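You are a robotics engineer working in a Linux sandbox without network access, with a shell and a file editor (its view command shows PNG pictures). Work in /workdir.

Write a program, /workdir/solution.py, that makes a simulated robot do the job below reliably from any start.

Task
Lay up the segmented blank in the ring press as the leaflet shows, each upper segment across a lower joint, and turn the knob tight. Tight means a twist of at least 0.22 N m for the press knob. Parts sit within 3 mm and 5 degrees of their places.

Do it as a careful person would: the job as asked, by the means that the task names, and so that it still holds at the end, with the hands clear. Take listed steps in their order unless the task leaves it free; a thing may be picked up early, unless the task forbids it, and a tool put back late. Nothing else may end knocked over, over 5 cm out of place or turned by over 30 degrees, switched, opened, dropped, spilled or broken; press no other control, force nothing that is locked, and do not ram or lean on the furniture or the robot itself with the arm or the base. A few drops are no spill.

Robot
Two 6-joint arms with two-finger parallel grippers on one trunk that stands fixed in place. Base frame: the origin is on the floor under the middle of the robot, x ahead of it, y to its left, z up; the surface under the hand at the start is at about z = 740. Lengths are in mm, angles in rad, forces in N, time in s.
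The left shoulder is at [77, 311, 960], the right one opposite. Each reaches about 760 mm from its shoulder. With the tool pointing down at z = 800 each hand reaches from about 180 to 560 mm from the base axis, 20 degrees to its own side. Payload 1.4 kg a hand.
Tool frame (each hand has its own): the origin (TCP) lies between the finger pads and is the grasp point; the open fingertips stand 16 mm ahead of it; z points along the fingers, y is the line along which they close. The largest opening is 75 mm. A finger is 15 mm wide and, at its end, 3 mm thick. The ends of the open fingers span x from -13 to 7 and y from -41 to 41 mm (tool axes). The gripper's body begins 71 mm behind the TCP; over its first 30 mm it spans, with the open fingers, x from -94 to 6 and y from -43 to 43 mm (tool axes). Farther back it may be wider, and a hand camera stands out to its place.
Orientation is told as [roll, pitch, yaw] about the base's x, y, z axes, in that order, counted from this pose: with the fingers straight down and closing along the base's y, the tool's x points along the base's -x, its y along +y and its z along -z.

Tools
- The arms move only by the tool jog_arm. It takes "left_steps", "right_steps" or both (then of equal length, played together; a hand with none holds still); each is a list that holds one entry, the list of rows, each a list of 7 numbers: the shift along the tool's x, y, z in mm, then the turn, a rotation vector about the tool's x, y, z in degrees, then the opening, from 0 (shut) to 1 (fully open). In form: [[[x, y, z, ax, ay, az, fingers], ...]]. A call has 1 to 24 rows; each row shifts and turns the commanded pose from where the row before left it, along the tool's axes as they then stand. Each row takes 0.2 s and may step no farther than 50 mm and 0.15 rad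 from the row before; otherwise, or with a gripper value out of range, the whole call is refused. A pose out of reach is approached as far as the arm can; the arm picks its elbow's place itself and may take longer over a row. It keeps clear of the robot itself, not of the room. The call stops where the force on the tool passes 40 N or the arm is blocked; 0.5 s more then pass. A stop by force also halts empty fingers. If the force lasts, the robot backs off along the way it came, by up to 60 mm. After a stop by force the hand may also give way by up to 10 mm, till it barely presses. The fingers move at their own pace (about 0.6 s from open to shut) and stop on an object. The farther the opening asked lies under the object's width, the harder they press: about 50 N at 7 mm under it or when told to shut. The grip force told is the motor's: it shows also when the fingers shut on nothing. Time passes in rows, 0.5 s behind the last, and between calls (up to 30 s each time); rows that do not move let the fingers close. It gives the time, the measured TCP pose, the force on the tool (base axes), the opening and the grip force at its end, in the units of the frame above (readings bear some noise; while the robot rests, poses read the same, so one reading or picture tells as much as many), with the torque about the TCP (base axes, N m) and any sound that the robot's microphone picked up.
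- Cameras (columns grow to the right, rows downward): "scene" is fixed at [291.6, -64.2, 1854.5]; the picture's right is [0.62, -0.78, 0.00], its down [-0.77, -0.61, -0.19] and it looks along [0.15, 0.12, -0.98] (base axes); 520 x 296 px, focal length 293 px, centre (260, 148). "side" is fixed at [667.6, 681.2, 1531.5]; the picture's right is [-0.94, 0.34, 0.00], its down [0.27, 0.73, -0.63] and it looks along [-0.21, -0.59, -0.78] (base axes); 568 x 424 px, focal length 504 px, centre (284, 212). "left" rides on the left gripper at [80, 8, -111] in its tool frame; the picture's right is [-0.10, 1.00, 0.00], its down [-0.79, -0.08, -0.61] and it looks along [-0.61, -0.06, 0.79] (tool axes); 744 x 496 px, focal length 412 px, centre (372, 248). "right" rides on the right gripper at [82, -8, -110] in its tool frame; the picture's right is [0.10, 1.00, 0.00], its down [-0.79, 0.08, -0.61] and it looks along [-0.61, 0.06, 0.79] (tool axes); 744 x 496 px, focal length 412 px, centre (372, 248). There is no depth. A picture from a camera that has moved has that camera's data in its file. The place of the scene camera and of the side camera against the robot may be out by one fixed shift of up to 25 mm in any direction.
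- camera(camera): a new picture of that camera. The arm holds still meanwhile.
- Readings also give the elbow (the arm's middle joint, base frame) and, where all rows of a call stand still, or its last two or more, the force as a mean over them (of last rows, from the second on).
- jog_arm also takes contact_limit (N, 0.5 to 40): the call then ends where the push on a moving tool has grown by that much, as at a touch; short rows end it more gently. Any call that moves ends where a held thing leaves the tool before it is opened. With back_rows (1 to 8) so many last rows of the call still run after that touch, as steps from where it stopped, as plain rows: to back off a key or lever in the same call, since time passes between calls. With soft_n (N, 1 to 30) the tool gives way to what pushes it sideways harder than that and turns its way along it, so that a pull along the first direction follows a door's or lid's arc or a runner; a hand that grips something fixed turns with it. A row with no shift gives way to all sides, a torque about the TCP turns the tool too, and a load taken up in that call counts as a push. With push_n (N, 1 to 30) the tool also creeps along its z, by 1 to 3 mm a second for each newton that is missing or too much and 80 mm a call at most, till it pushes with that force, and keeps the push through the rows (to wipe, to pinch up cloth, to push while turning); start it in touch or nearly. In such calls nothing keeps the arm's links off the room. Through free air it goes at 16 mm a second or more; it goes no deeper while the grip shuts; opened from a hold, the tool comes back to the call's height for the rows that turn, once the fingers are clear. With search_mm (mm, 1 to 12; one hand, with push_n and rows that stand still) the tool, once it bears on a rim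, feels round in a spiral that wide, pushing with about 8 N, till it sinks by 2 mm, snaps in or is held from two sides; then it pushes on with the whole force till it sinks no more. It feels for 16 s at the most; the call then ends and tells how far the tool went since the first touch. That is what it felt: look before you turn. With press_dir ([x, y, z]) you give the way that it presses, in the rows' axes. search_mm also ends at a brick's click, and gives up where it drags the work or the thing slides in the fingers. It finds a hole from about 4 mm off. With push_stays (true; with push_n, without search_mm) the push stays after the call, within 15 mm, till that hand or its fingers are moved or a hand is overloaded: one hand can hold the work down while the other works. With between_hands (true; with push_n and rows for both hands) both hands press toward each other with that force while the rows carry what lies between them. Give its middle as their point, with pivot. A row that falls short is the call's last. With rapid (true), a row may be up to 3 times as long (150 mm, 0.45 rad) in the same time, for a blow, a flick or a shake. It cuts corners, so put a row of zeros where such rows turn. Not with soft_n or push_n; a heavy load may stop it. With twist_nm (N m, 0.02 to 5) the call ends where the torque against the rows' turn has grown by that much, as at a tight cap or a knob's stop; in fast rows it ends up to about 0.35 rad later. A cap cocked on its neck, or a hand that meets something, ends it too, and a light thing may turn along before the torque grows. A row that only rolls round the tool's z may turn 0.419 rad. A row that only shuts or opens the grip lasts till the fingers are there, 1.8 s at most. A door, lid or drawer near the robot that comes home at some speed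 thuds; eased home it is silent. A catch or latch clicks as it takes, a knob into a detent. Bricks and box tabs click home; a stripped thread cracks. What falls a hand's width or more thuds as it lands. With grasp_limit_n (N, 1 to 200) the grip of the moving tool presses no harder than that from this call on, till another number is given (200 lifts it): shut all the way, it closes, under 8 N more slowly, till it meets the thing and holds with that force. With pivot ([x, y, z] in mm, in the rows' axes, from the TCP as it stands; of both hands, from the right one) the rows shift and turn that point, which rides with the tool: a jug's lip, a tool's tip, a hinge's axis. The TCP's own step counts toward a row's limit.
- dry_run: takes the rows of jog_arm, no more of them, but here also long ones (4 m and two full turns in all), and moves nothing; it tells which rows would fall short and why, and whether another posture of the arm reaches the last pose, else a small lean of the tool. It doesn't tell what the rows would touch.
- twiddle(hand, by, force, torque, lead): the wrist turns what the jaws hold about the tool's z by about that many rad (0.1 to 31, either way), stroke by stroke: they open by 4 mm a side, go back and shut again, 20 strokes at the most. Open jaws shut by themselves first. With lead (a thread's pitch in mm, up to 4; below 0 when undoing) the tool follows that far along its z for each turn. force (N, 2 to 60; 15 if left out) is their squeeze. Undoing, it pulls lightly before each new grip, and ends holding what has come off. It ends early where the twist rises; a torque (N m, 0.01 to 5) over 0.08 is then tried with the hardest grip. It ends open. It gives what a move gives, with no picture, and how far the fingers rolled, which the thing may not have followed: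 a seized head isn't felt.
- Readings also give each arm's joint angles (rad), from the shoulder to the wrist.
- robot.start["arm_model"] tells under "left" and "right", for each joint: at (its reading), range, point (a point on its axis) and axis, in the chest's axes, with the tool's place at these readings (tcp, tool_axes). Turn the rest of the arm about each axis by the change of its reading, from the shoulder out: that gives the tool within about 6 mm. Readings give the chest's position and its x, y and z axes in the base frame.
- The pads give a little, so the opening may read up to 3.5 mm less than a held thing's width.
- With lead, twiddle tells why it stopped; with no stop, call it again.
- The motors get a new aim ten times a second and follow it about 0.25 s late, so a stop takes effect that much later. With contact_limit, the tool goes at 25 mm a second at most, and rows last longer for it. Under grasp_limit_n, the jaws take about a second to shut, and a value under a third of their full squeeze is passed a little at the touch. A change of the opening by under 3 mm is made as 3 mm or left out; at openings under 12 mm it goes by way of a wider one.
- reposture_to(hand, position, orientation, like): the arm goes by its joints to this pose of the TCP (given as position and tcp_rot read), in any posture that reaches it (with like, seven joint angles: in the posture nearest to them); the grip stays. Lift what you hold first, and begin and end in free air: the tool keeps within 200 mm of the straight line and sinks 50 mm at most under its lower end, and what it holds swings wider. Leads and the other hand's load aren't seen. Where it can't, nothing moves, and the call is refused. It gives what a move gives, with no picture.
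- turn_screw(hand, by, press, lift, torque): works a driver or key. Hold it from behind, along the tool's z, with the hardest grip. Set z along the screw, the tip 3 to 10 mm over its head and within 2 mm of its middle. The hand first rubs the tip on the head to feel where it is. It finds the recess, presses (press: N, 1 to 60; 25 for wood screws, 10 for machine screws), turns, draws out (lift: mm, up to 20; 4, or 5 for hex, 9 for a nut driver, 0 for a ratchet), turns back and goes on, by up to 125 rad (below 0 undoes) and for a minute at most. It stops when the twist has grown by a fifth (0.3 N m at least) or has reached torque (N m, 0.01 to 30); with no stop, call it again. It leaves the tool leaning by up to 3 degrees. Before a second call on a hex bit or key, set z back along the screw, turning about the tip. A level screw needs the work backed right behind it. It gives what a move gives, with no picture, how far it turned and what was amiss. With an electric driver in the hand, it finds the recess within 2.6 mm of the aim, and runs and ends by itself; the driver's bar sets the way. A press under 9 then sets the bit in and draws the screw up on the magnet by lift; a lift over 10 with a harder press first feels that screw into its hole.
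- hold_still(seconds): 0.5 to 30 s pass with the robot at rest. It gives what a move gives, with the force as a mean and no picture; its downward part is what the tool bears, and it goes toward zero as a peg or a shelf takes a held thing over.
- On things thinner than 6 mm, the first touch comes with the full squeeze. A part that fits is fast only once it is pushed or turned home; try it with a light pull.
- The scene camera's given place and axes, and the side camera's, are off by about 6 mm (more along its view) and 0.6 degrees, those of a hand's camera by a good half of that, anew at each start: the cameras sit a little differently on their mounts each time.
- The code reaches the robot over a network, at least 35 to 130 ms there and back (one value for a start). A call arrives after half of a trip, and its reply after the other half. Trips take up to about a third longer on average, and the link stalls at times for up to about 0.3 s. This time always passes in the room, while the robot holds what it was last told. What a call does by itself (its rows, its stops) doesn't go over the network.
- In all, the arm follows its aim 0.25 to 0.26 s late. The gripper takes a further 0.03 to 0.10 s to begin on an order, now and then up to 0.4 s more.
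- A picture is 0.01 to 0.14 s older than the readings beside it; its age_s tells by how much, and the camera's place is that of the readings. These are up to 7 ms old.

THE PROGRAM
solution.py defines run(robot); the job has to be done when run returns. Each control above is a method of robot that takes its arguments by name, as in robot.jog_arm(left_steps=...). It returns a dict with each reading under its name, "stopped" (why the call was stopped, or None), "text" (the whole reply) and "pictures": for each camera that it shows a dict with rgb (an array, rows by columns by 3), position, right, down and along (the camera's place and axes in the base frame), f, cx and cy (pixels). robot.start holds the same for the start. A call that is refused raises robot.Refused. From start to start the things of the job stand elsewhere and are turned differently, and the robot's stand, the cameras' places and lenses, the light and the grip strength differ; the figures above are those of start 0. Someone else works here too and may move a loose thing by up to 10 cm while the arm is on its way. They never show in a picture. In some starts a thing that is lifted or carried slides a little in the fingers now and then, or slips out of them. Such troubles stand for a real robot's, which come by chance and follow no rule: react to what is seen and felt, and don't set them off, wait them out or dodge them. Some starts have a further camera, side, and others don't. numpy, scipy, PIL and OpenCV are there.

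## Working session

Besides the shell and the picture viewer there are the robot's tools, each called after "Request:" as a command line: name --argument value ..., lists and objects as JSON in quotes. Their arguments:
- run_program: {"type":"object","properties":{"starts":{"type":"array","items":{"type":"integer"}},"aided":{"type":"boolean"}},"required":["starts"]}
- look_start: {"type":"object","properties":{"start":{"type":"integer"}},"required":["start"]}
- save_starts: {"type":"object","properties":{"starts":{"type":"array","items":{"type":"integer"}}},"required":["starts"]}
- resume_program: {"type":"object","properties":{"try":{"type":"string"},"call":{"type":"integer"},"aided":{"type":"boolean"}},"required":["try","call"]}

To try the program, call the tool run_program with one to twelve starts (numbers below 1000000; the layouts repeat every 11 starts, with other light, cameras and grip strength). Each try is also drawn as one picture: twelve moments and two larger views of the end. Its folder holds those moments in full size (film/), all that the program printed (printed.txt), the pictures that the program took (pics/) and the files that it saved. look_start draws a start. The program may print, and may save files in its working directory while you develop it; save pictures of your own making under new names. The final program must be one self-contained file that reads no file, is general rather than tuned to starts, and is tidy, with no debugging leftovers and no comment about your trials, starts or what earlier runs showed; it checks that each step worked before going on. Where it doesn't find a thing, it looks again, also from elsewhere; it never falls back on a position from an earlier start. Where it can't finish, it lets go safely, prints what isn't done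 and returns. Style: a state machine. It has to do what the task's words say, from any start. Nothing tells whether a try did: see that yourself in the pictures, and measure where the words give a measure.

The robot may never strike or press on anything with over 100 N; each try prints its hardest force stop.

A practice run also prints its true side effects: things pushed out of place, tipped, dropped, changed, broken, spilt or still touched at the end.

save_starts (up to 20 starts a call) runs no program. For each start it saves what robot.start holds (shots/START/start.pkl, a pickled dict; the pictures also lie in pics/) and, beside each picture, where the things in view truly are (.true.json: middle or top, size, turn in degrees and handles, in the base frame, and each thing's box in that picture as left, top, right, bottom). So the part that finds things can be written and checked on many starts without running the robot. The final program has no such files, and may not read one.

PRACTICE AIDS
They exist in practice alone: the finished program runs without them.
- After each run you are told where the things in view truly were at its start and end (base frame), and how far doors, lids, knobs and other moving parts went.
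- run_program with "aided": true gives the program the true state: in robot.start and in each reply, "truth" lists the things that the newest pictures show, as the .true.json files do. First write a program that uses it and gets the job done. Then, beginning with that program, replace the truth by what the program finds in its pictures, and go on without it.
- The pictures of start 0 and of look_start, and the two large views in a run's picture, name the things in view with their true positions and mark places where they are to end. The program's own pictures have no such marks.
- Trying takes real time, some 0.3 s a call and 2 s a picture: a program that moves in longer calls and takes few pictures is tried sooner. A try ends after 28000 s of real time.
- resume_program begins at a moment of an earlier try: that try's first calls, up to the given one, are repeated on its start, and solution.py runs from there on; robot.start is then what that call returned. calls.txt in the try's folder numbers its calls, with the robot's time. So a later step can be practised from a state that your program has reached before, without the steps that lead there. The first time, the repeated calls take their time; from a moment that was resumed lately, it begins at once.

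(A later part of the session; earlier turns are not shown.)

```bash
cd /workdir && cat src/choose.py src/plan.py
```

```text
# --------------------------------------------------------------------------- choosing how to do a step

def best_checked(scores, check, most=400):
    """The index of the best score, and that score, once each is multiplied by its costly check."""
    best = (None, 0.0)
    for i in np.argsort(-scores, axis=None)[:most]:
        if scores.flat[i] <= best[1]:
            break
        index = np.unravel_index(i, scores.shape)
        best = max(best, (index, scores.flat[i] * check(*index)), key=lambda entry: entry[1])
    return best


class Transfer:
    """A thing to be taken by an arm with one of its grasps, and either its seat or its stance on the table."""

    def __init__(self, thing, arm=None, grasp=None, seat=None, T=None):
        self.thing, self.arm, self.grasp, self.seat, self.T = thing, arm, grasp, seat, T
        self.grasps, self.in_stance = thing.grasps, thing.in_stance


class Planner:
    """Finds arms, grasps and places that are within reach and clear of everything."""
    LEAST = 0.22

    def __init__(self, scene):
        self.scene, self.arms = scene, scene.arms
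        self.random = np.random.default_rng(0)

    def whim(self, thing, shape):
        """Factors for scores that bring other ways to the fore once a thing has given trouble."""
        return 1 - min(0.15 * thing.failures, 0.6) * self.random.random(shape)

    def press_room(self, arm, press, layers=4):
        """The room around the press and its lowest layers, were it to stand at that pose."""
        scene = self.scene
        around = [(PRESS.solids, press, 0)] + [(t.shape.solids, press @ t.seat.T, 0) for t in scene.laid if t.seat.layer < layers]
        return Room(scene, arm, [scene.press, *(t for t in scene.things if norm(t.p - press[:3, 3]) < 125 or t.seat)], around)

    def seat_ratings(self, arm, seat, press):
        """For each grasp, how well the arm lays a part with it, the press standing at that pose."""
        room, grasps = self.press_room(arm, press), seat.kind.grasps
        if seat.kind.shape is not SEGMENT:
            rating = np.minimum(room.rate(press @ seat.T, grasps), room.reach(press @ seat.near(up=seat.travel) @ grasps.T))
            return np.tile(rating.reshape(-1, len(TILTS)).max(0), len(rating) // len(TILTS))
        tools = press @ np.array([seat.near(out=out, up=3) for out in (9 if seat.layer else 6, 0)])[:, None] @ grasps.T
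        rating = np.minimum(room.rate(press @ seat.near(up=3), grasps), room.reach(tools[0]))
        rating[(grasps.width != WIDE) & bool(seat.layer)] = 0.0
        for g in np.flatnonzero(rating):
            rating[g] = min(rating[g], *(room.space(T, grasps.width[g]) for T in tools[:1 + seat.layer, g]))
        return rating

    def ways_to_lay(self, seats, press):
        """The ratings by arm, seat and grasp; for the upper ring, which needs a fine hand, only the better ones count."""
        ratings = np.array([[self.seat_ratings(arm, seat, press) for seat in seats] for arm in self.arms])
        return ratings * (ratings >= 0.72 * ratings.max((0, 2), keepdims=True)) if seats[0].layer == 1 else ratings

    def direct(self, things, seats):
        """The easiest transfer of one of the things straight to one of the seats, or None."""
        grasps = seats[0].kind.grasps
        puts = self.ways_to_lay(seats, self.scene.press.T)
        picks = np.array([[Room(self.scene, arm).rate(t.stance, grasps) for t in things] for arm in self.arms])
        both = np.minimum(puts[:, None], picks[:, :, None])
        merits = np.array([grasps.merit * self.whim(t, len(grasps.T)) / (1 + t.failures) for t in things])
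        scores = np.where(both > self.LEAST, both * merits[:, None], 0.0)
        a, t, s, g = np.unravel_index(scores.argmax(), scores.shape)
        return Transfer(things[t], self.arms[a], g, seat=seats[s]) if scores.any() else None

    def best_turn(self, arm, seat):
        """The turn (degrees) of a round part about the rod with which the arm that holds it works best."""
        turns = np.arange(0, 360, 5)
        room, press = Room(self.scene, arm), self.scene.press.T
        tools = np.array([press @ turned(seat.near(up=up), turns) @ inv(arm.in_hand) for up in (0, seat.travel + LIFT)])
        scores = arm.ease(arm.kin.inverse(tools)).min(0) - 0.1 * np.abs(arm.kin.inverse(tools[0])[:, 4]) / DEG
        index, _ = best_checked(np.nan_to_num(scores), lambda n: room.space(tools[0, n], arm.width + SPARE))
        if index is None:
            raise Trouble(f"the {seat.kind.name} is held in a way that does not reach the rod")
        return turns[index]

    def swing(self, arm, G, highest):
        """The range of turns (degrees, clockwise) for a stroke at the knob with the tool at G in its frame, and its ease."""
        seat, turns = LEAFLET[-1][0], np.arange(0, 360, 5)
        tools = np.array([self.scene.press.T @ turned(seat.near(up=up), turns) @ G for up in (0, highest)])
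        ease = arm.ease(arm.kin.inverse(tools)).min(0)
        ease[self.press_room(arm, self.scene.press.T, 3).clearance(tools[0], KNOB_OPENING) < 2] = 0.0
        for length in (120, 90, 60, 40):
            worst = np.min([np.roll(ease, k) for k in range(length // 5 + 1)], 0)
            if worst.max() > 10:
                return turns[worst.argmax()], length, worst.max()
        return 0, 0, 0.0

    def knob_stroke(self):
        """The arm, the tool's pose in the knob's frame, and the start and length of the best stroke."""
        strokes = [(arm, G, *self.swing(arm, G, LIFT)) for arm in self.arms for G in KNOB_GRASPS.T[:len(TILTS)]]
        return max(strokes, key=lambda s: s[3] + min(s[4], 22) - tilt_of(s[1]) / DEG / 4)[:4]

    def prop(self, arm, G, start, length):
        """A pose in which the other hand's shut fingers rest on the plate, clear of the arm's strokes; or None."""
        scene, helper, plate = self.scene, self.scene.other(arm), self.scene.the(TOP_PLATE)
        knob = scene.press.T @ LEAFLET[-1][0].T
        strokes = [body for turn in np.linspace(start + 12, start - length, 6) for up in (0, LIFT)
                   for body in whole_hand(arm.side, lifted(turned(knob, turn), up) @ G, KNOB_OPENING)]
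        room = Room(scene, helper, [plate], strokes)
        line = math.degrees(math.atan2(*(scene.press.p - helper.kin.base)[1::-1]))
        hands = np.array([tool_pose((0, 0, 0), line - helper.side * turn, tilt, spin) for turn in (0, 20, 40)
                          for tilt in (35, 45, 55) for spin in (0, -45, 45, -90, 90)])
        tips = apply(hands, [(x, y, 16.5) for x in (-6.5, 6.5) for y in (-3, 3)])
        lowest = tips[np.arange(len(hands)), tips[..., 2].argmin(1)]
        tools = (shift(plate.p + circle(54, 18, PLATE_THICK)[:, None] - lowest) @ hands).reshape(-1, 4, 4)
        index, _ = best_checked(room.reach(tools), lambda n: np.clip(
            room.clearance(np.array([lifted(tools[n], up) for up in (14, 50)]), 0.0).min() / 18, 0, 1), 800)
        return index and tools[index[0]]

    def free_spots(self, thing, press):
        """Flat places with room for the thing and for fingers around it."""
        scene, radius = self.scene, thing.shape.radius
        spots = np.mgrid[300:650:22, -350:351:28, 0:1].reshape(3, -1).T + [0, scene.home[1, 3], 0]
        free = scene.on_mat(spots, radius + 6)
        if thing.kind.material != "pale":
            free |= ~scene.on_mat(spots, -radius - 14)
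        keep_off = [(T[:3, 3], 125) for T in (scene.press.T, press)]
        for centre, room in keep_off + [(t.p, t.shape.radius + 12) for t in scene.loose if t is not thing]:
            free &= norm((spots - centre)[:, :2]) > radius + room
        return spots[free] + np.outer(scene.ground(spots[free]), UP)

    @staticmethod
    def put_manner(transfer, way):
        """The stance in which a thing is put on the ground, level or rolled either way, and its pose once it is let go."""
        def grounded(T, own):
            return lifted(T, -apply(T @ own, transfer.thing.shape.corners)[:, 2].min())

        rest = pose(about(0, way * 90 * DEG)) @ transfer.in_stance
        rest = rest @ pose(about(1, math.pi * (rest[2, 2] < -0.8)))
        return grounded(pose(about(0, way * 57 * DEG)), transfer.in_stance), grounded(rest, np.eye(4))

    def staging(self, thing, seats, press, begun=None):
        """A transfer of the thing to a free spot from where it gets to one of the seats, or None.

        With a transfer that is begun, its arm and grasp are kept.
        """
        scene, transfer = self.scene, begun or Transfer(thing)
        grasps, flat = transfer.grasps, thing.kind.grasps
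        places = pose(about(2, np.arange(0, 360, 15) * DEG)[:, None], self.free_spots(thing, press)).reshape(-1, 4, 4)
        manners = [self.put_manner(transfer, way) for way in ((0, 1, -1) if grasps is EDGEWISE_GRASPS else (0,))]
        poses, rests = (np.concatenate([places @ manner[i] for manner in manners]) for i in (0, 1))
        rooms = [Room(scene, arm, [thing], [(FULL_PRESS, press, 0)]) for arm in self.arms]
        firsts, onward = [], []
        for room in rooms:
            if begun is None:
                picks = Room(scene, room.arm).rate(thing.stance, grasps) * grasps.merit * self.whim(thing, len(grasps.T))
                firsts += [(room, g, picks[g]) for g in np.argsort(-picks)[:4] if picks[g] > 0.08]
            elif begun.arm is room.arm:
                firsts += [(room, begun.grasp, 1.0)]
        if not firsts or not len(poses):
            return None
        for room, puts in zip(rooms, self.ways_to_lay(seats, press).max(1) * flat.merit):
            onward += [(room, g, np.minimum(room.reach(rests @ flat.T[g]), puts[g])) for g in np.argsort(-puts)[:10]]
        onward_ratings = np.array([step[2] for step in onward]) * (rests[:, 2, 2] > 0.8)
        nearness = 1 - norm(poses[:, :3, 3] - thing.p) / 2500 - norm(poses[:, :3, 3] - press[:3, 3]) / 2500
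        scores = np.array([room.reach(poses @ grasps.T[g]) * rating for room, g, rating in firsts]) * nearness
        scores *= (0.03 + 0.1 * (rests[:, 2, 2] > 0.8) + onward_ratings.max(0)) * self.whim(thing, len(poses))

        def check(i, n):
            room, g, _ = firsts[i]
            space = room.space(poses[n] @ grasps.T[g], grasps.width[g] + (SPARE if poses[n, 2, 2] > 0.8 else TIPPING_SPARE - 2))
            room, g, ratings = onward[onward_ratings[:, n].argmax()]
            return min(space, room.space(rests[n] @ flat.T[g], flat.opening[g])) if ratings[n] and space else space

        index, _ = best_checked(scores, check)
        if index is None:
            return None
        room, transfer.grasp, _ = firsts[index[0]]
        transfer.arm, transfer.seat, transfer.T = room.arm, None, poses[index[1]]
        return transfer

    def handiness(self, thing, pull=(0, 0, 0)):
        """How well the thing, shifted by the pull, could be taken once the press is full."""
        grasps, best = thing.grasps, 0.0
        tools = shift(pull) @ thing.stance @ grasps.T
        for arm in self.arms:
            room = Room(self.scene, arm, [thing], [(FULL_PRESS, self.scene.press.T, 0)])
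            best = max(best, best_checked(room.reach(tools), lambda g: room.space(tools[g], grasps.opening[g]))[1])
        return best

    def press_ease(self, poses):
        """For each pose of the press, how easily (degrees from the joints' limits) the hardest open seat is reached."""
        scene, grasps = self.scene, SEGMENT_GRASPS
        worst = np.full(len(poses), 30.0)
        for seat in scene.open_seats(sum(LEAFLET[:5], [])):
            best = np.full(len(poses), -30.0)
            for arm in self.arms:
                room = Room(scene, arm, scene.things)
                tools = seat.near(out=4, up=3) @ grasps.T
                usable = (grasps.width == WIDE) | (seat is LEAFLET[0][0])
                usable[usable] = [room.space(scene.press.T @ tools[g], grasps.opening[g]) > 0.6 for g in np.flatnonzero(usable)]
                eases = [arm.ease(arm.kin.inverse(lifted(poses[:, None] @ tools[usable], up))) for up in (0, LIFT)]
                best = np.maximum(best, np.minimum(*eases).max(1, initial=-30.0))
            worst = np.minimum(worst, best)
        return worst

    def working_pose(self):
        """Where the press should stand: with every seat in easy reach, and not far from where it is."""
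        scene = self.scene
        steps = np.concatenate([circle(length, 24, 0) for length in (30, 45, 60, 72, 85, 100, 130, 170)])
        turns = np.array([0, -7, 7, -14, 14])
        poses = pose(about(2, yaw_of(scene.given) + turns * DEG)[:, None], scene.press.p + steps).reshape(-1, 4, 4)
        effort = np.repeat(np.abs(turns), len(steps)) / 3.5 + np.tile(norm(steps), len(turns)) / 12
        fit = scene.on_mat(poses[:, :3, 3], 62)
        poses, effort = poses[fit], effort[fit]
        ease = np.minimum(*(self.press_ease(turned(poses, turn)) for turn in (-3, 3)))
        return poses[(np.minimum(ease, 22) - effort - [0.7 * len(self.blockers(T)) for T in poses]).argmax()]

    def blockers(self, goal):
        """The loose things in the way of the press to the goal."""
        path = np.linspace(self.scene.press.p[:2], goal[:2, 3], 5)
        gaps = [norm(apply(t.T, t.shape.corners)[:, None, :2] - path).min(0) for t in self.scene.loose]
        return [t for t, gap in zip(self.scene.loose, gaps) if gap.min() < min(106, gap[0] - 1)]

    def rod_grasp(self, goal):
        """The transfer with which the press is best drawn to the goal, or None."""
        scene, grasps = self.scene, ROD_GRASPS
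        rooms = [Room(scene, arm) for arm in self.arms]
        ahead = [Room(scene, arm, [scene.press, *scene.laid]) for arm in self.arms]
        scores = np.array([np.minimum(room.reach(scene.press.T @ grasps.T), room.reach(goal @ grasps.T)) for room in rooms])
        index, _ = best_checked(scores * grasps.merit * self.whim(scene.press, scores.shape), lambda a, g: min(
            rooms[a].space(scene.press.T @ grasps.T[g], 30.0), ahead[a].space(goal @ grasps.T[g], 30.0)))
        return index and Transfer(scene.press, self.arms[index[0]], index[1], T=goal)

    def pulls(self, thing):
        """Shifts that would make the thing handier, with their gains."""
        scene = self.scene
        pulls = np.concatenate([circle(length, 16, 0) for length in (30, 50, 75)])
        now, then = (np.min([norm((p - arm.kin.base)[..., :2]) for arm in self.arms], 0) for p in (thing.p, thing.p + pulls))
        gains = np.array([self.handiness(thing, pull) for pull in pulls]) + 0.4 * np.clip((now - then) / 75, 0, 1) + 0.02
        gains *= np.where(thing.upright & (scene.on_mat(thing.p + pulls, 12) != scene.on_mat(thing.p)), 0.4, 1.0)
        room, outline = Room(scene, self.arms[0], [thing]), at_height(apply(thing.T, thing.shape.dots), MAT_Z + 8)
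        for i, pull in enumerate(pulls):
            gaps = room.gaps(outline + np.linspace(0.2 * pull, 1.1 * pull, 6)[:, None])
            gains[i] *= np.clip(gaps.min() / 5, 0.05, 1) * (1 - norm(pull) / 300) * scene.on_table(thing.p + 1.3 * pull)
        return pulls, gains * self.whim(thing, len(gains))

    def rake(self, thing):
        """An arm, a pose of its shut fingers behind the thing's top and their stroke from there; or None."""
        scene, dots = self.scene, apply(thing.T, thing.shape.dots)
        top = dots[dots[:, 2] > dots[:, 2].max() - 12]
        level, middle = top[:, 2].max(), apply(thing.T, thing.shape.middle * UP)
        manners = np.array(list(itertools.product((0, -20, 20, -40, 40), (0, 20, 35, 45, 52, 58, 63),
                                                  (0, -45, 45, -90, 90, -105, 105))))
        backs = np.array([4, 9, 15, 22])
        pulls, gains = self.pulls(thing)
        best = (0.0,)
        for arm in self.arms:
            line = math.degrees(math.atan2(*(middle - arm.kin.base)[1::-1]))
            hands = np.array([tool_pose((0, 0, 0), line + turn, tilt, spin) for turn, tilt, spin in manners])
            lowest = apply(hands, [(x, y, 16) for x in (-6.5, 6.5) for y in (-3, 3)])[..., 2].min(1)
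            touch = apply(hands, [(0, 0, 16)])[:, 0]
            touch = touch - hands[:, :3, 2] * np.maximum((touch[:, 2] - lowest - 7) / hands[:, 2, 2], 0)[:, None]
            hands = shift(np.c_[middle[:2] - touch[:, :2], level - 11 - lowest]) @ hands
            with_it, without = Room(scene, arm), Room(scene, arm, [thing])
            for i in np.argsort(-gains)[:10]:
                way = unit(pulls[i])
                behind = ((middle - top) @ way).max()
                starts = shift(-np.outer(behind + 3 + backs, way))[:, None] @ hands
                ends = shift(pulls[i] - (behind + 5) * way) @ hands
                scores = np.minimum(with_it.reach(starts), without.reach(ends)) * (1 - manners[:, 1] / 250) * gains[i]
                scores *= (1 - backs[:, None] / 100) * self.whim(thing, scores.shape)
                index, score = best_checked(np.where(scores > best[0], scores, 0.0), lambda b, n: min(
                    with_it.space(starts[b, n], 0.0, 4.0), without.space(ends[n], 0.0, 4.0),
                    without.space((starts[b, n] + ends[n]) / 2, 0.0, 4.0)), 250)
                if score > best[0]:
                    best = (score, arm, starts[index], (ends[index[1]] - starts[index])[:3, 3])
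        return best[1:] or None


# --------------------------------------------------------------------------- free room and ways through it

# Furniture: the robot's own bench in the base frame; mat, leaflet stand, boards and cloth around the press's home.
BENCH = box((-150, 190), (-430, 430), (700, 895))
SURROUNDINGS = [box((-MAT_HALF[0], MAT_HALF[0]), (-MAT_HALF[1], MAT_HALF[1]), (-30, 0)),
                Solid([(x, y, z) for y in (-340, 340) for x, z in ((182, -9), (380, 270), (380, -9))]),
                box((-60, 300), (462, 700), (-30, 16)), box((-60, 300), (-700, -462), (-30, 16)),
                box((-290, -60), (-700, -490), (-30, 45))]


def hand_dots(side):
    """Points over the hand with the fingers shut, the room each needs, and the way each moves as they open."""
    parts = [(s, 13.0, 5.0, 0) for s in PALM] + [(s, 13.0, 3.0, 0) for s in CAMERA[side]]
    for way, (tip, root) in FINGERS.items():
        parts += [(tip, 4.5, 0.0, way), (root, 8.0, 1.5, way)]
    dots = [s.surface(spacing) for s, spacing, _, _ in parts]
    room, ways = (np.concatenate([np.full(len(d), part[i]) for d, part in zip(dots, parts)]) for i in (2, 3))
    return np.concatenate(dots), room, np.outer(ways, (0, 0.5, 0))


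HAND_DOTS = {side: hand_dots(side) for side in (1, -1)}
FAR, LIFT = 28.0, 32.0


class Room:
    """The obstacles as they stand, for asking how near a hand comes to them."""

    def __init__(self, scene, arm, left_out=(), added=()):
        self.arm = arm
        bodies = scene.bodies(arm.held, *left_out) + list(added) + [([BENCH], np.eye(4), 0)]
        bodies += [([s], scene.home, 0) for s in SURROUNDINGS]
        self.solids = [(s, inv(T)) for solids, T, _ in bodies for s in solids]
        corners = [apply(T, s.corners) for solids, T, _ in bodies for s in solids]
        self.low = np.array([c.min(0) for c in corners]) - FAR
        self.high = np.array([c.max(0) for c in corners]) + FAR

    def gaps(self, pts):
        """The distance of each point from the nearest obstacle, up to FAR."""
        flat = pts.reshape(-1, 3)
        out = np.minimum(flat[:, 2] - TABLE_Z, FAR)
        x, y, z = flat.T.copy()
        for i in np.flatnonzero(((self.low < flat.max(0)) & (self.high > flat.min(0))).all(1)):
            (solid, back), low, high = self.solids[i], self.low[i], self.high[i]
            near = np.flatnonzero((z < high[2]) & (y > low[1]) & (y < high[1]) & (x > low[0]) & (x < high[0]))
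            if len(near):
                out[near] = np.minimum(out[near], solid.distance(apply(back, flat[near])))
        return out.reshape(pts.shape[:-1])

    def clearance(self, T, width, load=None):
        """The room to spare around the hand, and the points it carries, at each pose of a stack."""
        dots, room, ways = HAND_DOTS[self.arm.side]
        dots = dots + ways * width
        if load is not None:
            dots, room = np.r_[dots, load], np.r_[room, np.zeros(len(load))]
        return np.concatenate([(self.gaps(apply(T[i:i + 100], dots)) - room).min(-1) for i in range(0, len(T), 100)])

    def reach(self, T):
        """How well the arm reaches the poses and the air above them: 0 for not at all, 1 for easily."""
        ease = np.minimum(*(self.arm.ease(self.arm.kin.inverse(lifted(T, height))) for height in (0, LIFT)))
        return np.clip((ease - 3) / 17, 0, 1)

    def space(self, T, opening, enough=2.2):
        """How freely the open hand comes down to the pose: 0 for not at all, 1 for easily."""
        return np.clip(self.clearance(np.array([lifted(T, height) for height in (0, LIFT / 2, LIFT)]), opening).min() / enough, 0, 1)

    def rate(self, T, grasps):
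        """For each grasp, how well it takes a thing at the pose."""
        tools = T @ grasps.T
        rating = self.reach(tools)
        for i in np.flatnonzero(rating):
            rating[i] = min(rating[i], self.space(tools[i], grasps.opening[i]))
        return rating

    def raised(self, q, height):
        """The joints for the same pose higher up, and drawn in where it would be out of reach."""
        kin = self.arm.kin
        inward = -np.array([math.cos(q[0]), math.sin(q[0]), 0.0])
        qs = kin.inverse(shift(height * UP + np.outer(np.arange(0, 90, 6), inward)) @ kin.forward(q))
        fit = self.arm.ease(qs) > min(self.arm.ease(q), 6.0) - 1.0
        return qs[fit.argmax()] if fit.any() else q - [0, height / 500, 0, 0, 0, 0]

    def way(self, goal, width, load=None):
        """Joint waypoints to the goal: the lowest way that keeps well clear of everything."""
        kin, start = self.arm.kin, self.arm.q
        heights = kin.forward(np.array([start, goal]))[:, 2, 3]
        spare = self.clearance(kin.forward(np.array([start, goal])), width, load)
        best = (-math.inf,)
        for level in (0, *(heights.min() + np.array([15, 30, 50, 75, 105, 140, 190]))):
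            lifts = np.maximum(level - heights, 0)
            knots = np.array([start, self.raised(start, lifts[0]), self.raised(goal, lifts[1]), goal])
            counts = (4, int(np.abs(knots[2] - knots[1]).max() / (1.5 * DEG)) + 2, 4)
            T = kin.forward(np.concatenate([np.linspace(a, b, k) for a, b, k in zip(knots, knots[1:], counts)]))
            away, clearance = norm(T[:, None, :3, 3] - T[[0, -1], :3, 3]), self.clearance(T, width, load)
            needed = np.minimum((spare - 1.5 + 0.1 * away).min(1), 12.0)
            wanted = np.minimum((spare - 1.5 + 0.5 * away).min(1), 20.0)
            safety, comfort = (clearance - needed).min(), (clearance - wanted)[4:-4].min()
            best = max(best, (2 * min(safety, 0) + min(comfort, 0), safety, knots[1:]), key=lambda entry: entry[0])
            if best[0] >= 0:
                break
        if best[1] < -6:
            raise Trouble(f"no free way for the {self.arm.name} arm")
        return best[2]

    def way_out(self, width):
        """Joint waypoints straight up to where the fingers may open or shut."""
        for height in range(int(LIFT), 130, 10):
            qs = np.array([self.raised(self.arm.q, h) for h in (height / 3, height)])
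            if self.clearance(self.arm.kin.forward(qs[1:]), 0.0)[0] > 9 and self.clearance(self.arm.kin.forward(qs[1:]), width)[0] > 5:
                break
        return qs

    def viewpoint(self, spot, distance, turn, steepest, spin, opening):
        """Joints with which the camera looks down on the spot from that far, or None; turn is off the arm's line."""
        arm = self.arm
        heading = math.degrees(math.atan2(*(spot - arm.kin.base)[1::-1])) + turn
        R = np.array([tool_pose((0, 0, 0), heading, slant - 27, spin) for slant in range(steepest, 76, 5)])
        aim = arm.mount[:3, 3] + distance * (arm.mount[:3, :3] @ unit((0, -0.12 if opening else -0.19, 1)))
        T = shift(spot) @ R @ shift(-aim)
        qs = arm.kin.inverse(T)
        fit = (arm.ease(qs) > 9) & (self.clearance(T, max(arm.width, opening)) > 14)
        return qs[fit.argmax()] if fit.any() else None
```

```bash
cd /workdir && cat tmp/lg.sh tmp/rp.py | head -80; ls runs | grep 033; grep -v -E "^\[[0-9]+ [0-9]+s\] (press|held|hold|refit|laid|fits|width|at grasp|rel|saved|draw in|landed|centred|insp) " runs/033_start41/log.txt | cut -c1-150 | head -70
```

```text
#!/bin/sh
# lg.sh run [regex] : upper-case lines of a log
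grep -E "^\[[0-9]+ [0-9]+s\] +(${2:-[A-Z]})" /workdir/runs/$1/log.txt | cut -c1-${3:-130}
import sys;sys.path.insert(0,'/workdir/tmp')
from dev import *
use('kin','vis','shapes','arm','colour','grasp','scene','plan','choose','skills','job')
exec(open('/workdir/tmp/harness.py').read())
def LOG(*a): pass
class R0:
    Refused=Exception
    def __init__(s,st): s.start=st
def state(run,k):
    f=f'/workdir/runs/{run}/state{k}.pkl';return begin(R0(pickle.load(open(f,'rb'))['start']),f)
def states(run): return sorted(int(os.path.basename(f)[5:-4]) for f in glob.glob(f'/workdir/runs/{run}/state*.pkl'))
def view_of(W,run,k,width=0.0):
    name,f=callpics(run)[k];pic=load_pic(f);S=W.scene;a=S.arms[name=='right'];o=S.other(a)
    a.joints=a.told.inverse(camera_pose(pic)@inv(a.told_mount));a.width=width
    o.joints=o.kin.inverse(tool_pose((290,470*o.side,950),35*o.side,10))
    return S.view(a,pic)
def nm(t): return '%s(%d,%d)'%(t.kind.name[:3],*t.p[:2])
def draw(im,view,things,sc=1,col=(0,255,0)):
    for t in things:
        o=Outline(view,t.shape,t.T,[],4.0)
        if len(o): dots(im,o.seen_at(t.T)[0],sc,col)
    return im
033_start35
033_start36
033_start37
033_start38
033_start39
033_start40
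033_start41
033_start42
033_start43
033_start44
033_start45
033_start52
[0 0s] state calibrate
[31 63s] CAL 13 2.06 [578.5 -44.1 749. ] [0. 0.]
[31 63s] state survey
[56 119s] FOUND 18 []
[56 119s] state choose
[56 119s] state pick
[56 119s] pick wal [443.  -2. 759.] right 15 None
[64 135s] state put_down
[71 143s] STAGED wal [343.  -3. 752.]
[71 143s] state choose
[71 143s] state pick
[71 143s] pick wal [ 400. -120.  751.] left 15 None
[81 162s] state put_down
[88 171s] STAGED wal [ 343. -111.  754.]
[88 171s] state choose
[88 171s] state draw_press
[100 199s] DRAWN [-3.7 -1.   0.8  0.1 -0.  -0.8]
[103 203s] state choose
[103 203s] state rake
[103 203s] TROUBLE the padauk segment is out of reach
[103 203s] state recover
[104 206s] state look_again
[111 221s] state choose
[111 221s] state pick
[111 221s] pick map [702.  98. 760.] left 29 None
[121 240s] state put_down
[128 251s] STAGED map [497. 108. 758.]
[128 251s] state choose
[128 251s] state pick
[128 251s] pick wal [462. 385. 754.] left 24 None
[132 259s] afresh 0.64 0.68
[138 268s] state put_down
[144 279s] tipping -3.77 33.38
[150 291s] TIPPED (array([ 0.3,  8.4, -6. ]), 1)
[150 291s] STAGED wal [479. 197. 764.]
[150 291s] state choose
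[150 291s] state rake
[150 291s] RAKE pla [ 726. -384.  748.] 0 right [-58. -24.] 58
[160 320s]   NOW 
[160 320s] state choose
[160 320s] state search
[162 325s] SEARCH ['plate']
[162 325s] state choose
[162 325s] state search
[164 331s] SEARCH ['plate']
[164 331s] state choose
[164 331s] state search
[167 338s] SEARCH ['plate']
[167 338s] state choose
[167 338s] state search
[170 347s] SEARCH ['plate']
[170 347s] state choose
[170 347s] state search
[172 351s] SEARCH ['plate']
[172 351s] state choose
[172 351s] state search
[175 356s] SEARCH ['plate']
[175 356s] state choose
[175 356s] state search
[179 370s] SEARCH ['plate']
[179 370s] state choose
[179 370s] state search
[181 377s] SEARCH ['plate']
[181 377s] state choose
[181 377s] state search
[184 383s] SEARCH ['plate']
[184 383s] state choose
[184 383s] state rake
[184 383s] TROUBLE the padauk segment is out of reach
[184 383s] state recover
```

```bash
cd /workdir && cat src/arm.py src/grasp.py
```

```text
# --------------------------------------------------------------------------- arms

class Trouble(Exception):
    """A step did not go as planned; the job looks again and goes on."""


class Stopped(Trouble):
    """The robot ended a move early."""


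class Misjudged(Trouble):
    """A close look has shown that a thing does not lie as it seemed to."""


def camera_pose(picture):
    R = np.c_[picture["right"], picture["down"], picture["along"]]
    return pose(rot(rotvec(R)), picture["position"])


class Arm:
    """One arm with its hand. Poses are true ones: the readings put right by the calibrated errors."""
    MOUNTS = {"left": ((-28.45, -31.38, 91.77), (80.5, 7.9, -110.2)),
              "right": ((-30.59, -27.73, 81.12), (80.5, -7.9, -110.2))}
    OPEN = 75.0
    # What the readings miss: six joint offsets and the wrist's sag (degrees), and the shift of the arm's base (mm).
    USUAL_ERRORS = np.array([0, 0, 0, 0, 0, -1.0, 0.9, 0, 0, 0])
    ERROR_SPREAD = np.array([0.5, 1.4, 1.2, 2.0, 1.3, 2.2, 0.4, 6.0, 1.6, 1.0])
    # Per joint: the lead that overcomes friction in a steady move, and the threshold, gain
    # and scatter of its answer to a pulse of one row.
    LEAD = np.array([0.33, 1.35, 0.8, 0.7, 0.55, 0.55]) * DEG
    THRESHOLD = np.array([[0.88, 2.55, 1.4, 1.05, 1.1, 0.87], [0.85, 2.12, 0.95, 0.95, 1.1, 0.87]]) * DEG
    GAIN = np.array([0.62, 0.62, 0.7, 0.52, 0.48, 0.52])
    SCATTER = np.array([0.1, 0.2, 0.24, 0.17, 0.09, 0.09]) * DEG
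    STIFFNESS = np.array([80, 80, 80, 10, 10, 10]) * 1000.0
    SUBSETS = np.array(list(itertools.product((0.0, 1.0), repeat=6)))[1:]

    def __init__(self, robot, name):
        self.robot, self.name = robot, name
        self.side = 1 if name == "left" else -1
        self.told, self.kin = Kinematics(self.side), Kinematics(self.side)
        turn, place = self.MOUNTS[name]
        self.nominal_mount = self.mount = pose(rot(np.array(turn) * DEG), place)
        self.set_errors(self.USUAL_ERRORS)
        self.held, self.in_hand = None, None
        self.lead = np.array([self.LEAD, self.LEAD])
        self.threshold = self.THRESHOLD.copy()
        self.read(robot.start)
        self.command, self.opening = self.reading, self.OPEN
        self.told_mount = inv(self.reading) @ camera_pose(robot.start["pictures"][name])

    def set_errors(self, errors):
        self.errors = errors
        self.kin.base = self.told.base + errors[7:]

    def bend(self, q):
        """How far the true joints are ahead of their readings."""
        return (self.errors[:6] + np.sin(q[..., 1:4].sum(-1))[..., None] * self.errors[6] * np.eye(6)[3]) * DEG

    def ease(self, q):
        return np.minimum(self.kin.ease(q), self.kin.ease(q - self.bend(q)))

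    @property
    def q(self):
        return self.joints + self.bend(self.joints)

    @property
    def T(self):
        return self.kin.forward(self.q)

    def read(self, reply):
        roll, pitch, yaw = reply[self.name + "_tcp_rot"]
        R = about(2, yaw) @ about(1, pitch) @ about(0, roll) @ TOOL_DOWN
        self.width = reply[self.name + "_grip_width"]
        self.moment = np.array(reply[self.name + "_moment"])
        self.angles = list(reply[self.name + "_joint angles"])
        self.locate(pose(R, reply[self.name + "_position"]), self.told.from_reading(self.angles))

    def locate(self, reading, q):
        """Finds the joints, near q, that go with a reading of the tool's pose."""
        weights = np.repeat([0.009, 1.5], 3)
        A = np.r_[self.told.jacobian(q) * weights[:, None], np.eye(6)]
        b = np.r_[self.twist(self.told.forward(q), reading) * weights, np.zeros(6)]
        self.reading, self.joints = reading, q + np.linalg.lstsq(A, b, rcond=None)[0]

    def picture(self):
        picture = self.robot.camera(camera=self.name)["pictures"][self.name]
        self.locate(camera_pose(picture) @ inv(self.told_mount), self.joints)
        return picture

    @staticmethod
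    def twist(T, goal):
        return np.r_[goal[:3, 3] - T[:3, 3], rotvec(goal[:3, :3] @ T[:3, :3].T)]

    def play(self, aims, opening=None, **options):
        """Sends the joint aims, one a row, with one opening or one for each; raises Stopped if the robot stops early."""
        openings = np.clip(np.broadcast_to(self.opening if opening is None else opening, len(aims)), 0.0, self.OPEN)
        stretch = 3.0 if options.get("rapid") else 1.0
        aims, rows = np.array(aims), []
        aims = aims - self.bend(aims - self.bend(aims))
        for goal, self.opening in zip(self.told.forward(np.clip(aims, self.told.LOW, self.told.HIGH)), openings.tolist()):
            whole = difference(self.command, goal)
            parts = int(max(norm(whole[:3]) / 49.0, norm(whole[3:]) / 0.148) / stretch) + 1
            for left in range(parts, 0, -1):
                step = difference(self.command, goal) / left
                rows.append([*step[:3].tolist(), *(step[3:] / DEG).tolist(), self.opening / self.OPEN])
                self.command = nudged(self.command, step)
        for i in range(0, len(rows), 24):
            reply = self.robot.jog_arm(**{self.name + "_steps": [rows[i:i + 24]]}, **options)
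            self.read(reply)
            if reply["stopped"]:
                self.command = self.reading
                if "now the measured one" not in reply["stopped"]:
                    self.regain()
                raise Stopped(f"the {self.name} arm stopped: {reply['stopped']}")

    def regain(self):
        """Makes the present pose the commanded one; the robot changes its command at stops and at its limits."""
        reading = self.reading
        angles = Rotation.from_matrix(reading[:3, :3] @ TOOL_DOWN).as_euler("xyz")
        with contextlib.suppress(self.robot.Refused):
            self.read(self.robot.reposture_to(hand=self.name, position=reading[:3, 3].tolist(),
                                              orientation=angles.tolist(), like=self.angles))
            self.command = reading

    def grip(self, opening, **options):
        """Sets the fingers to the opening (mm) with the arm at rest."""
        self.play([self.q] * 3, opening, **options)

    def bear_down(self, force):
        """Leads the soft joints so that the tool presses on what it rests on (N)."""
        q = self.q
        lead = -force * self.kin.jacobian(q)[2] / self.STIFFNESS
        self.play([q + 0.5 * lead, q + lead, q + lead])

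    def paced(self, knots, step):
        """Joints for the rows of a move through the knots that starts and ends gently, step mm a row at most."""
        fine = np.concatenate([np.linspace(a, b, 8, endpoint=False) for a, b in zip(knots, knots[1:])] + [knots[-1:]])
        T = self.kin.forward(fine)
        lengths = np.maximum(norm(np.diff(T[:, :3, 3], axis=0)), 330 * np.abs(np.diff(fine, axis=0)).max(1))
        travelled = np.r_[0, np.cumsum(lengths + 1e-6)]
        n = int(travelled[-1] / step + 2.5)
        pace = np.minimum(np.minimum(np.arange(n) + 1, n - np.arange(n)) * 0.4, 1.0)
        at = np.cumsum(pace) / pace.sum() * travelled[-1]
        return np.stack([np.interp(at, travelled, column) for column in fine.T], 1)

    def follow(self, waypoints, step=40.0, opening=None, corners=False, release=None, **options):
        """Moves through the joint waypoints, slowly if they are corners, leading each joint by its friction.

        With release, the fingers go to that opening as the move ends.
        """
        knots = np.array([self.q, *waypoints])
        legs = [leg for leg in zip(knots, knots[1:]) if corners and np.abs(leg[1] - leg[0]).max() > 0.3 * DEG]
        path = np.concatenate([self.paced(np.array(leg), step) for leg in legs or [knots]])
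        moves = np.diff(path, axis=0, prepend=[self.q])
        ways = np.sign(moves) * (np.abs(moves) > 0.03 * DEG) * (np.ptp(knots, axis=0) > 0.2 * DEG)
        aims = path + ways * np.where(ways > 0, self.lead[1], self.lead[0])
        if release is not None:
            opening = [self.opening] * (len(aims) + 1) + [release] * 2
        self.play([*aims, aims[-1], aims[-1], path[-1]], opening, **options)
        for j in np.flatnonzero(np.abs(moves[-3:].sum(0)) * np.abs(ways[-1]) > 1.0 * DEG):
            way = int(ways[-1, j] > 0)
            learnt = self.lead[way, j] + 0.25 * (path[-1, j] - self.q[j]) * ways[-1, j]
            self.lead[way, j] = np.clip(learnt, 0.3 * self.LEAD[j], 1.8 * self.LEAD[j])

    def trace(self, poses, step=10.0, **options):
        """Moves the tool through the poses."""
        qs = self.kin.inverse(np.array(poses))
        if self.ease(qs).min() < 0.5:
            raise Trouble(f"the {self.name} arm does not reach that far")
        self.follow(qs, step, **options)

    def line(self, goal, step=10.0):
        """Moves the tool straight to the pose."""
        start = self.T
        whole = difference(start, goal)
        n = int(norm(whole[:3]) / 15) + 1
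        self.trace([nudged(start, whole * i / n) for i in range(1, n + 1)], step)

    def weights(self, axes, slack, landing=False):
        """Turns a twist into multiples of the slack (mm, degrees) along and about the axes.

        For a landing, what counts is the twist that is left once the shoulder alone has put the height right.
        """
        shear = np.eye(6)
        if landing:
            arc = self.kin.jacobian(self.q)[:, 1]
            shear[:, 2] = np.where(shear[:, 2], 1.0, -arc / arc[2])
        return np.kron(np.eye(2), axes.T) @ shear / (np.array(slack) * np.repeat([1.0, DEG], 3))[:, None]

    def settle(self, goal, weights, tries=3):
        """Taps the joints towards the goal till the weighted miss is small."""
        for _ in range(tries):
            miss = weights @ self.twist(self.T, goal)
            if np.abs(miss).max() < 1.0:
                return
            self.tap(self.best_steps(miss, weights @ self.kin.jacobian(self.q)))

    def shoulder_step(self, rise):
        """The step of the shoulder alone that raises the tool by that much."""
        return np.eye(6)[1] * rise / self.kin.jacobian(self.q)[2, 1]

    def above(self, goal, height):
        """The pose from which the shoulder alone lowers the tool to the goal."""
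        q = self.kin.inverse(goal) + self.shoulder_step(height)
        if self.ease(q) < 0.5:
            raise Trouble(f"the {self.name} arm does not reach that far")
        return self.kin.forward(q)

    def land(self, level, tries=4):
        """Lowers the tool gently, by the shoulder alone, to the level or onto what is there."""
        for more in range(tries):
            height = self.T[2, 3] - level
            if height < 0.6:
                return
            self.tap(self.shoulder_step(-min(height, 4.5) - 0.8 - 0.5 * more), learn=False)

    def best_steps(self, miss, J):
        """Joint steps that leave the least miss, given that every joint that moves adds scatter."""
        effect = (J * J).sum(0)
        A = J * self.SUBSETS[:, None, :]
        At = np.swapaxes(A, 1, 2)
        steps = np.linalg.solve(At @ A + np.diag(0.02 * effect), (At @ miss)[..., None])[..., 0]
        scatter = self.SUBSETS * self.SCATTER ** 2 + 0.02 * steps ** 2
        left = miss - steps @ J.T
        return steps[(norm(left) ** 2 + scatter @ effect + 10.0 * (np.abs(left).max(1) > 0.8)).argmin()]

    def tap(self, steps, learn=True):
        """Moves joints by small steps: a pulse for the finest ones, a held lead for the others."""
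        before, ways, joints = self.q, np.sign(steps), np.arange(6)
        up = (steps > 0).astype(int)
        held = np.abs(steps) > 0.8 * DEG
        pulse = ways * (self.threshold[up, joints] + np.abs(steps) / self.GAIN)
        lead = np.where(held, steps + ways * self.lead[up, joints], 0.0)
        aims = [lead] * (3 * held.any()) + [np.where(held, lead, pulse), steps]
        self.play(before + np.array(aims), rapid=True)
        gone = (self.q - before) * ways
        for j in np.flatnonzero((ways != 0) & ~held & learn):
            short = (abs(steps[j]) - gone[j]) / self.GAIN[j]
            learnt = self.threshold[up[j], j] + 0.45 * short
            self.threshold[up[j], j] = np.clip(learnt, 0.4 * self.THRESHOLD[0, j], 1.8 * self.THRESHOLD[0, j])


# --------------------------------------------------------------------------- ways to hold things

SPARE, TIPPING_SPARE, KNOB_OPENING = 16.0, 8.0, 56.0
TILTS = (-30, -20, -10, 0, 10, 20, 27, 33, 39, 45)


class Grasps:
    """Tool poses in a thing's frame, each with the thing's width between the fingers and a merit.

    A hold is (centre, height of the fingertips, heading, width, merit); the tool may be tilted in each.
    """

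    def __init__(self, holds):
        entries = [(self.tool_at(centre, tips, heading, tilt), width, merit - abs(tilt - 15) / 150)
                   for centre, tips, heading, width, merit in holds for tilt in TILTS]
        self.T, self.width, self.merit = (np.array(column) for column in zip(*entries))
        self.opening = self.width + SPARE

    @staticmethod
    def tool_at(centre, tips, heading, tilt):
        T = tool_pose((0, 0, 0), heading, tilt)
        pad, corners = apply(T, (0, 0, 9)), apply(T, [(-6.5, 0, 16), (6.5, 0, 16)])
        return shift((centre[0] - pad[0], centre[1] - pad[1], tips - corners[:, 2].min())) @ T


SEGMENT_GRASPS = Grasps([((0, 0), -3, heading, WIDE, 1.0) for heading in (0, 180)] +
                        [((-3.95 * end, 4.43), -3, heading * end, 50.0, 0.7) for end in (1, -1) for heading in (67.5, -112.5)])
EDGEWISE_GRASPS = Grasps([((0, 0), tips, heading, THICK, 0.8 + tips / 20) for tips in (1, 4) for heading in (0, 180)])
PLATE_GRASPS = Grasps([((0, 0), 15, heading, 35.6, 1.0) for heading in range(0, 360, 15)])
KNOB_GRASPS = Grasps([((0, 0), 7.3, heading, 36.5, 1.0) for heading in range(0, 360, 60)] +
                     [((0, 0), 9.3, heading, 42.0, 0.5) for heading in range(30, 360, 60)])
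ROD_GRASPS = Grasps([((0, 0), tips, heading, 8.0, 1 - tips / 200) for tips in (24, 42, 64) for heading in range(0, 360, 20)])
```

```bash
cd /workdir && for r in 41 52; do echo == $r; sh tmp/lg.sh 033_start$r "[A-Z ]" 120 | grep -v -E "SEARCH|LAID|CAL" | head -48; cat runs/033_start$r/printed.txt | tail -1 | cut -c1-200; done; cat tmp/w6.py
```

```text
== 41
[56 119s] FOUND 18 []
[71 143s] STAGED wal [343.  -3. 752.]
[88 171s] STAGED wal [ 343. -111.  754.]
[100 199s] DRAWN [-3.7 -1.   0.8  0.1 -0.  -0.8]
[103 203s] TROUBLE the padauk segment is out of reach
[128 251s] STAGED map [497. 108. 758.]
[150 291s] TIPPED (array([ 0.3,  8.4, -6. ]), 1)
[150 291s] STAGED wal [479. 197. 764.]
[150 291s] RAKE pla [ 726. -384.  748.] 0 right [-58. -24.] 58
[160 320s]   NOW 
[184 383s] TROUBLE the padauk segment is out of reach
[216 463s] TROUBLE the padauk segment is out of reach
[249 540s] TROUBLE the padauk segment is out of reach
[286 628s] STAGED kno [385. 166. 738.]
[339 720s] TROUBLE the walnut segment is not where it was
[714 1277s] STAGED pad [ 495. -227.  759.]
[748 1320s] RAKE pad [ 746. -101.  754.] 88 right [-54.  54.] 58
[752 1328s] TROUBLE the right arm does not reach that far
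[759 1343s] TROUBLE the padauk segment is out of reach
[765 1359s] TROUBLE the padauk segment is out of reach
[771 1378s] TROUBLE the padauk segment is out of reach
[777 1398s] TROUBLE the padauk segment is out of reach
Not done: the padauk segment could not be handled. Not laid: padauk segment, plate, knob. The knob is not known to be tight.
== 52
[56 124s] FOUND 18 []
[74 157s] STAGED wal [ 344. -116.  754.]
[90 179s] STAGED wal [344.   0. 752.]
[105 210s] DRAWN [-7.3  0.2  0.4  0.1 -0.  -1.1]
[107 212s] DRAWN [-2.1  2.6  0.2  0.1  0.2  0.9]
[110 217s] RAKE map [703.  98. 760.] 1 left [-14.  34.] 52
[121 245s]   NOW (array([ 1.5, 20.4, -1.1]), 1)
[124 251s] TROUBLE the walnut segment does not lie as it seemed to
[145 286s] TIPPED (array([ 7.8, -7.7, -5.6]), 2)
[145 286s] STAGED wal [323. 157. 754.]
[145 286s] RAKE pad [ 738. -111.  754.] 88 right [-24. -58.] 63
[150 300s] TROUBLE the right arm does not reach that far
[156 312s] RAKE pla [ 726. -380.  748.] 0 right [-81. -34.] 58
[166 342s]   NOW 
[191 401s] TROUBLE the padauk segment is out of reach
[225 480s] TROUBLE the padauk segment is out of reach
[256 553s] TROUBLE the padauk segment is out of reach
[262 567s] TROUBLE the padauk segment is out of reach
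[268 580s] TROUBLE the padauk segment is out of reach
[274 597s] TROUBLE the padauk segment is out of reach
[280 619s] TROUBLE the padauk segment is out of reach
[602 1118s] STAGED map [541.  85. 759.]
[714 1280s] STAGED pad [ 563. -225.  760.]
[773 1343s] TROUBLE the padauk segment is out of reach
[780 1362s] TROUBLE the padauk segment is out of reach
[786 1382s] TROUBLE the padauk segment is out of reach
[792 1398s] TROUBLE the padauk segment is out of reach
[798 1412s] TROUBLE the padauk segment is out of reach
Not done: the padauk segment could not be handled. Not laid: padauk segment, plate, knob. The knob is not known to be tight.
from off import *
S=survey(8);t=[t for t in S.things if t.kind is PADAUK and t.p[0]>730][0];P=Planner(S);S.press.T=shift((-70,0,0))@S.home;T0=t.T
orig=P.pulls
for dy in (0,-45):
    t.T=shift((0,dy,0))@T0
    pulls,g=orig(t);o=np.argsort(-g)[:14];print('dy',dy)
    for i in o:
        gg=np.zeros(len(g));gg[i]=g[i];P.pulls=lambda th:(pulls,gg)
        import builtins
        r=P.rake(t)
        print(pulls[i][:2].round(),round(g[i],2),r and (r[1][:3,3].round(),round(tilt_of(r[1])/DEG),round(float(Room(S,r[0]).reach(r[1])),2),round(float(Room(S,r[0]).space(r[1],0.,4.)),2)))
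```

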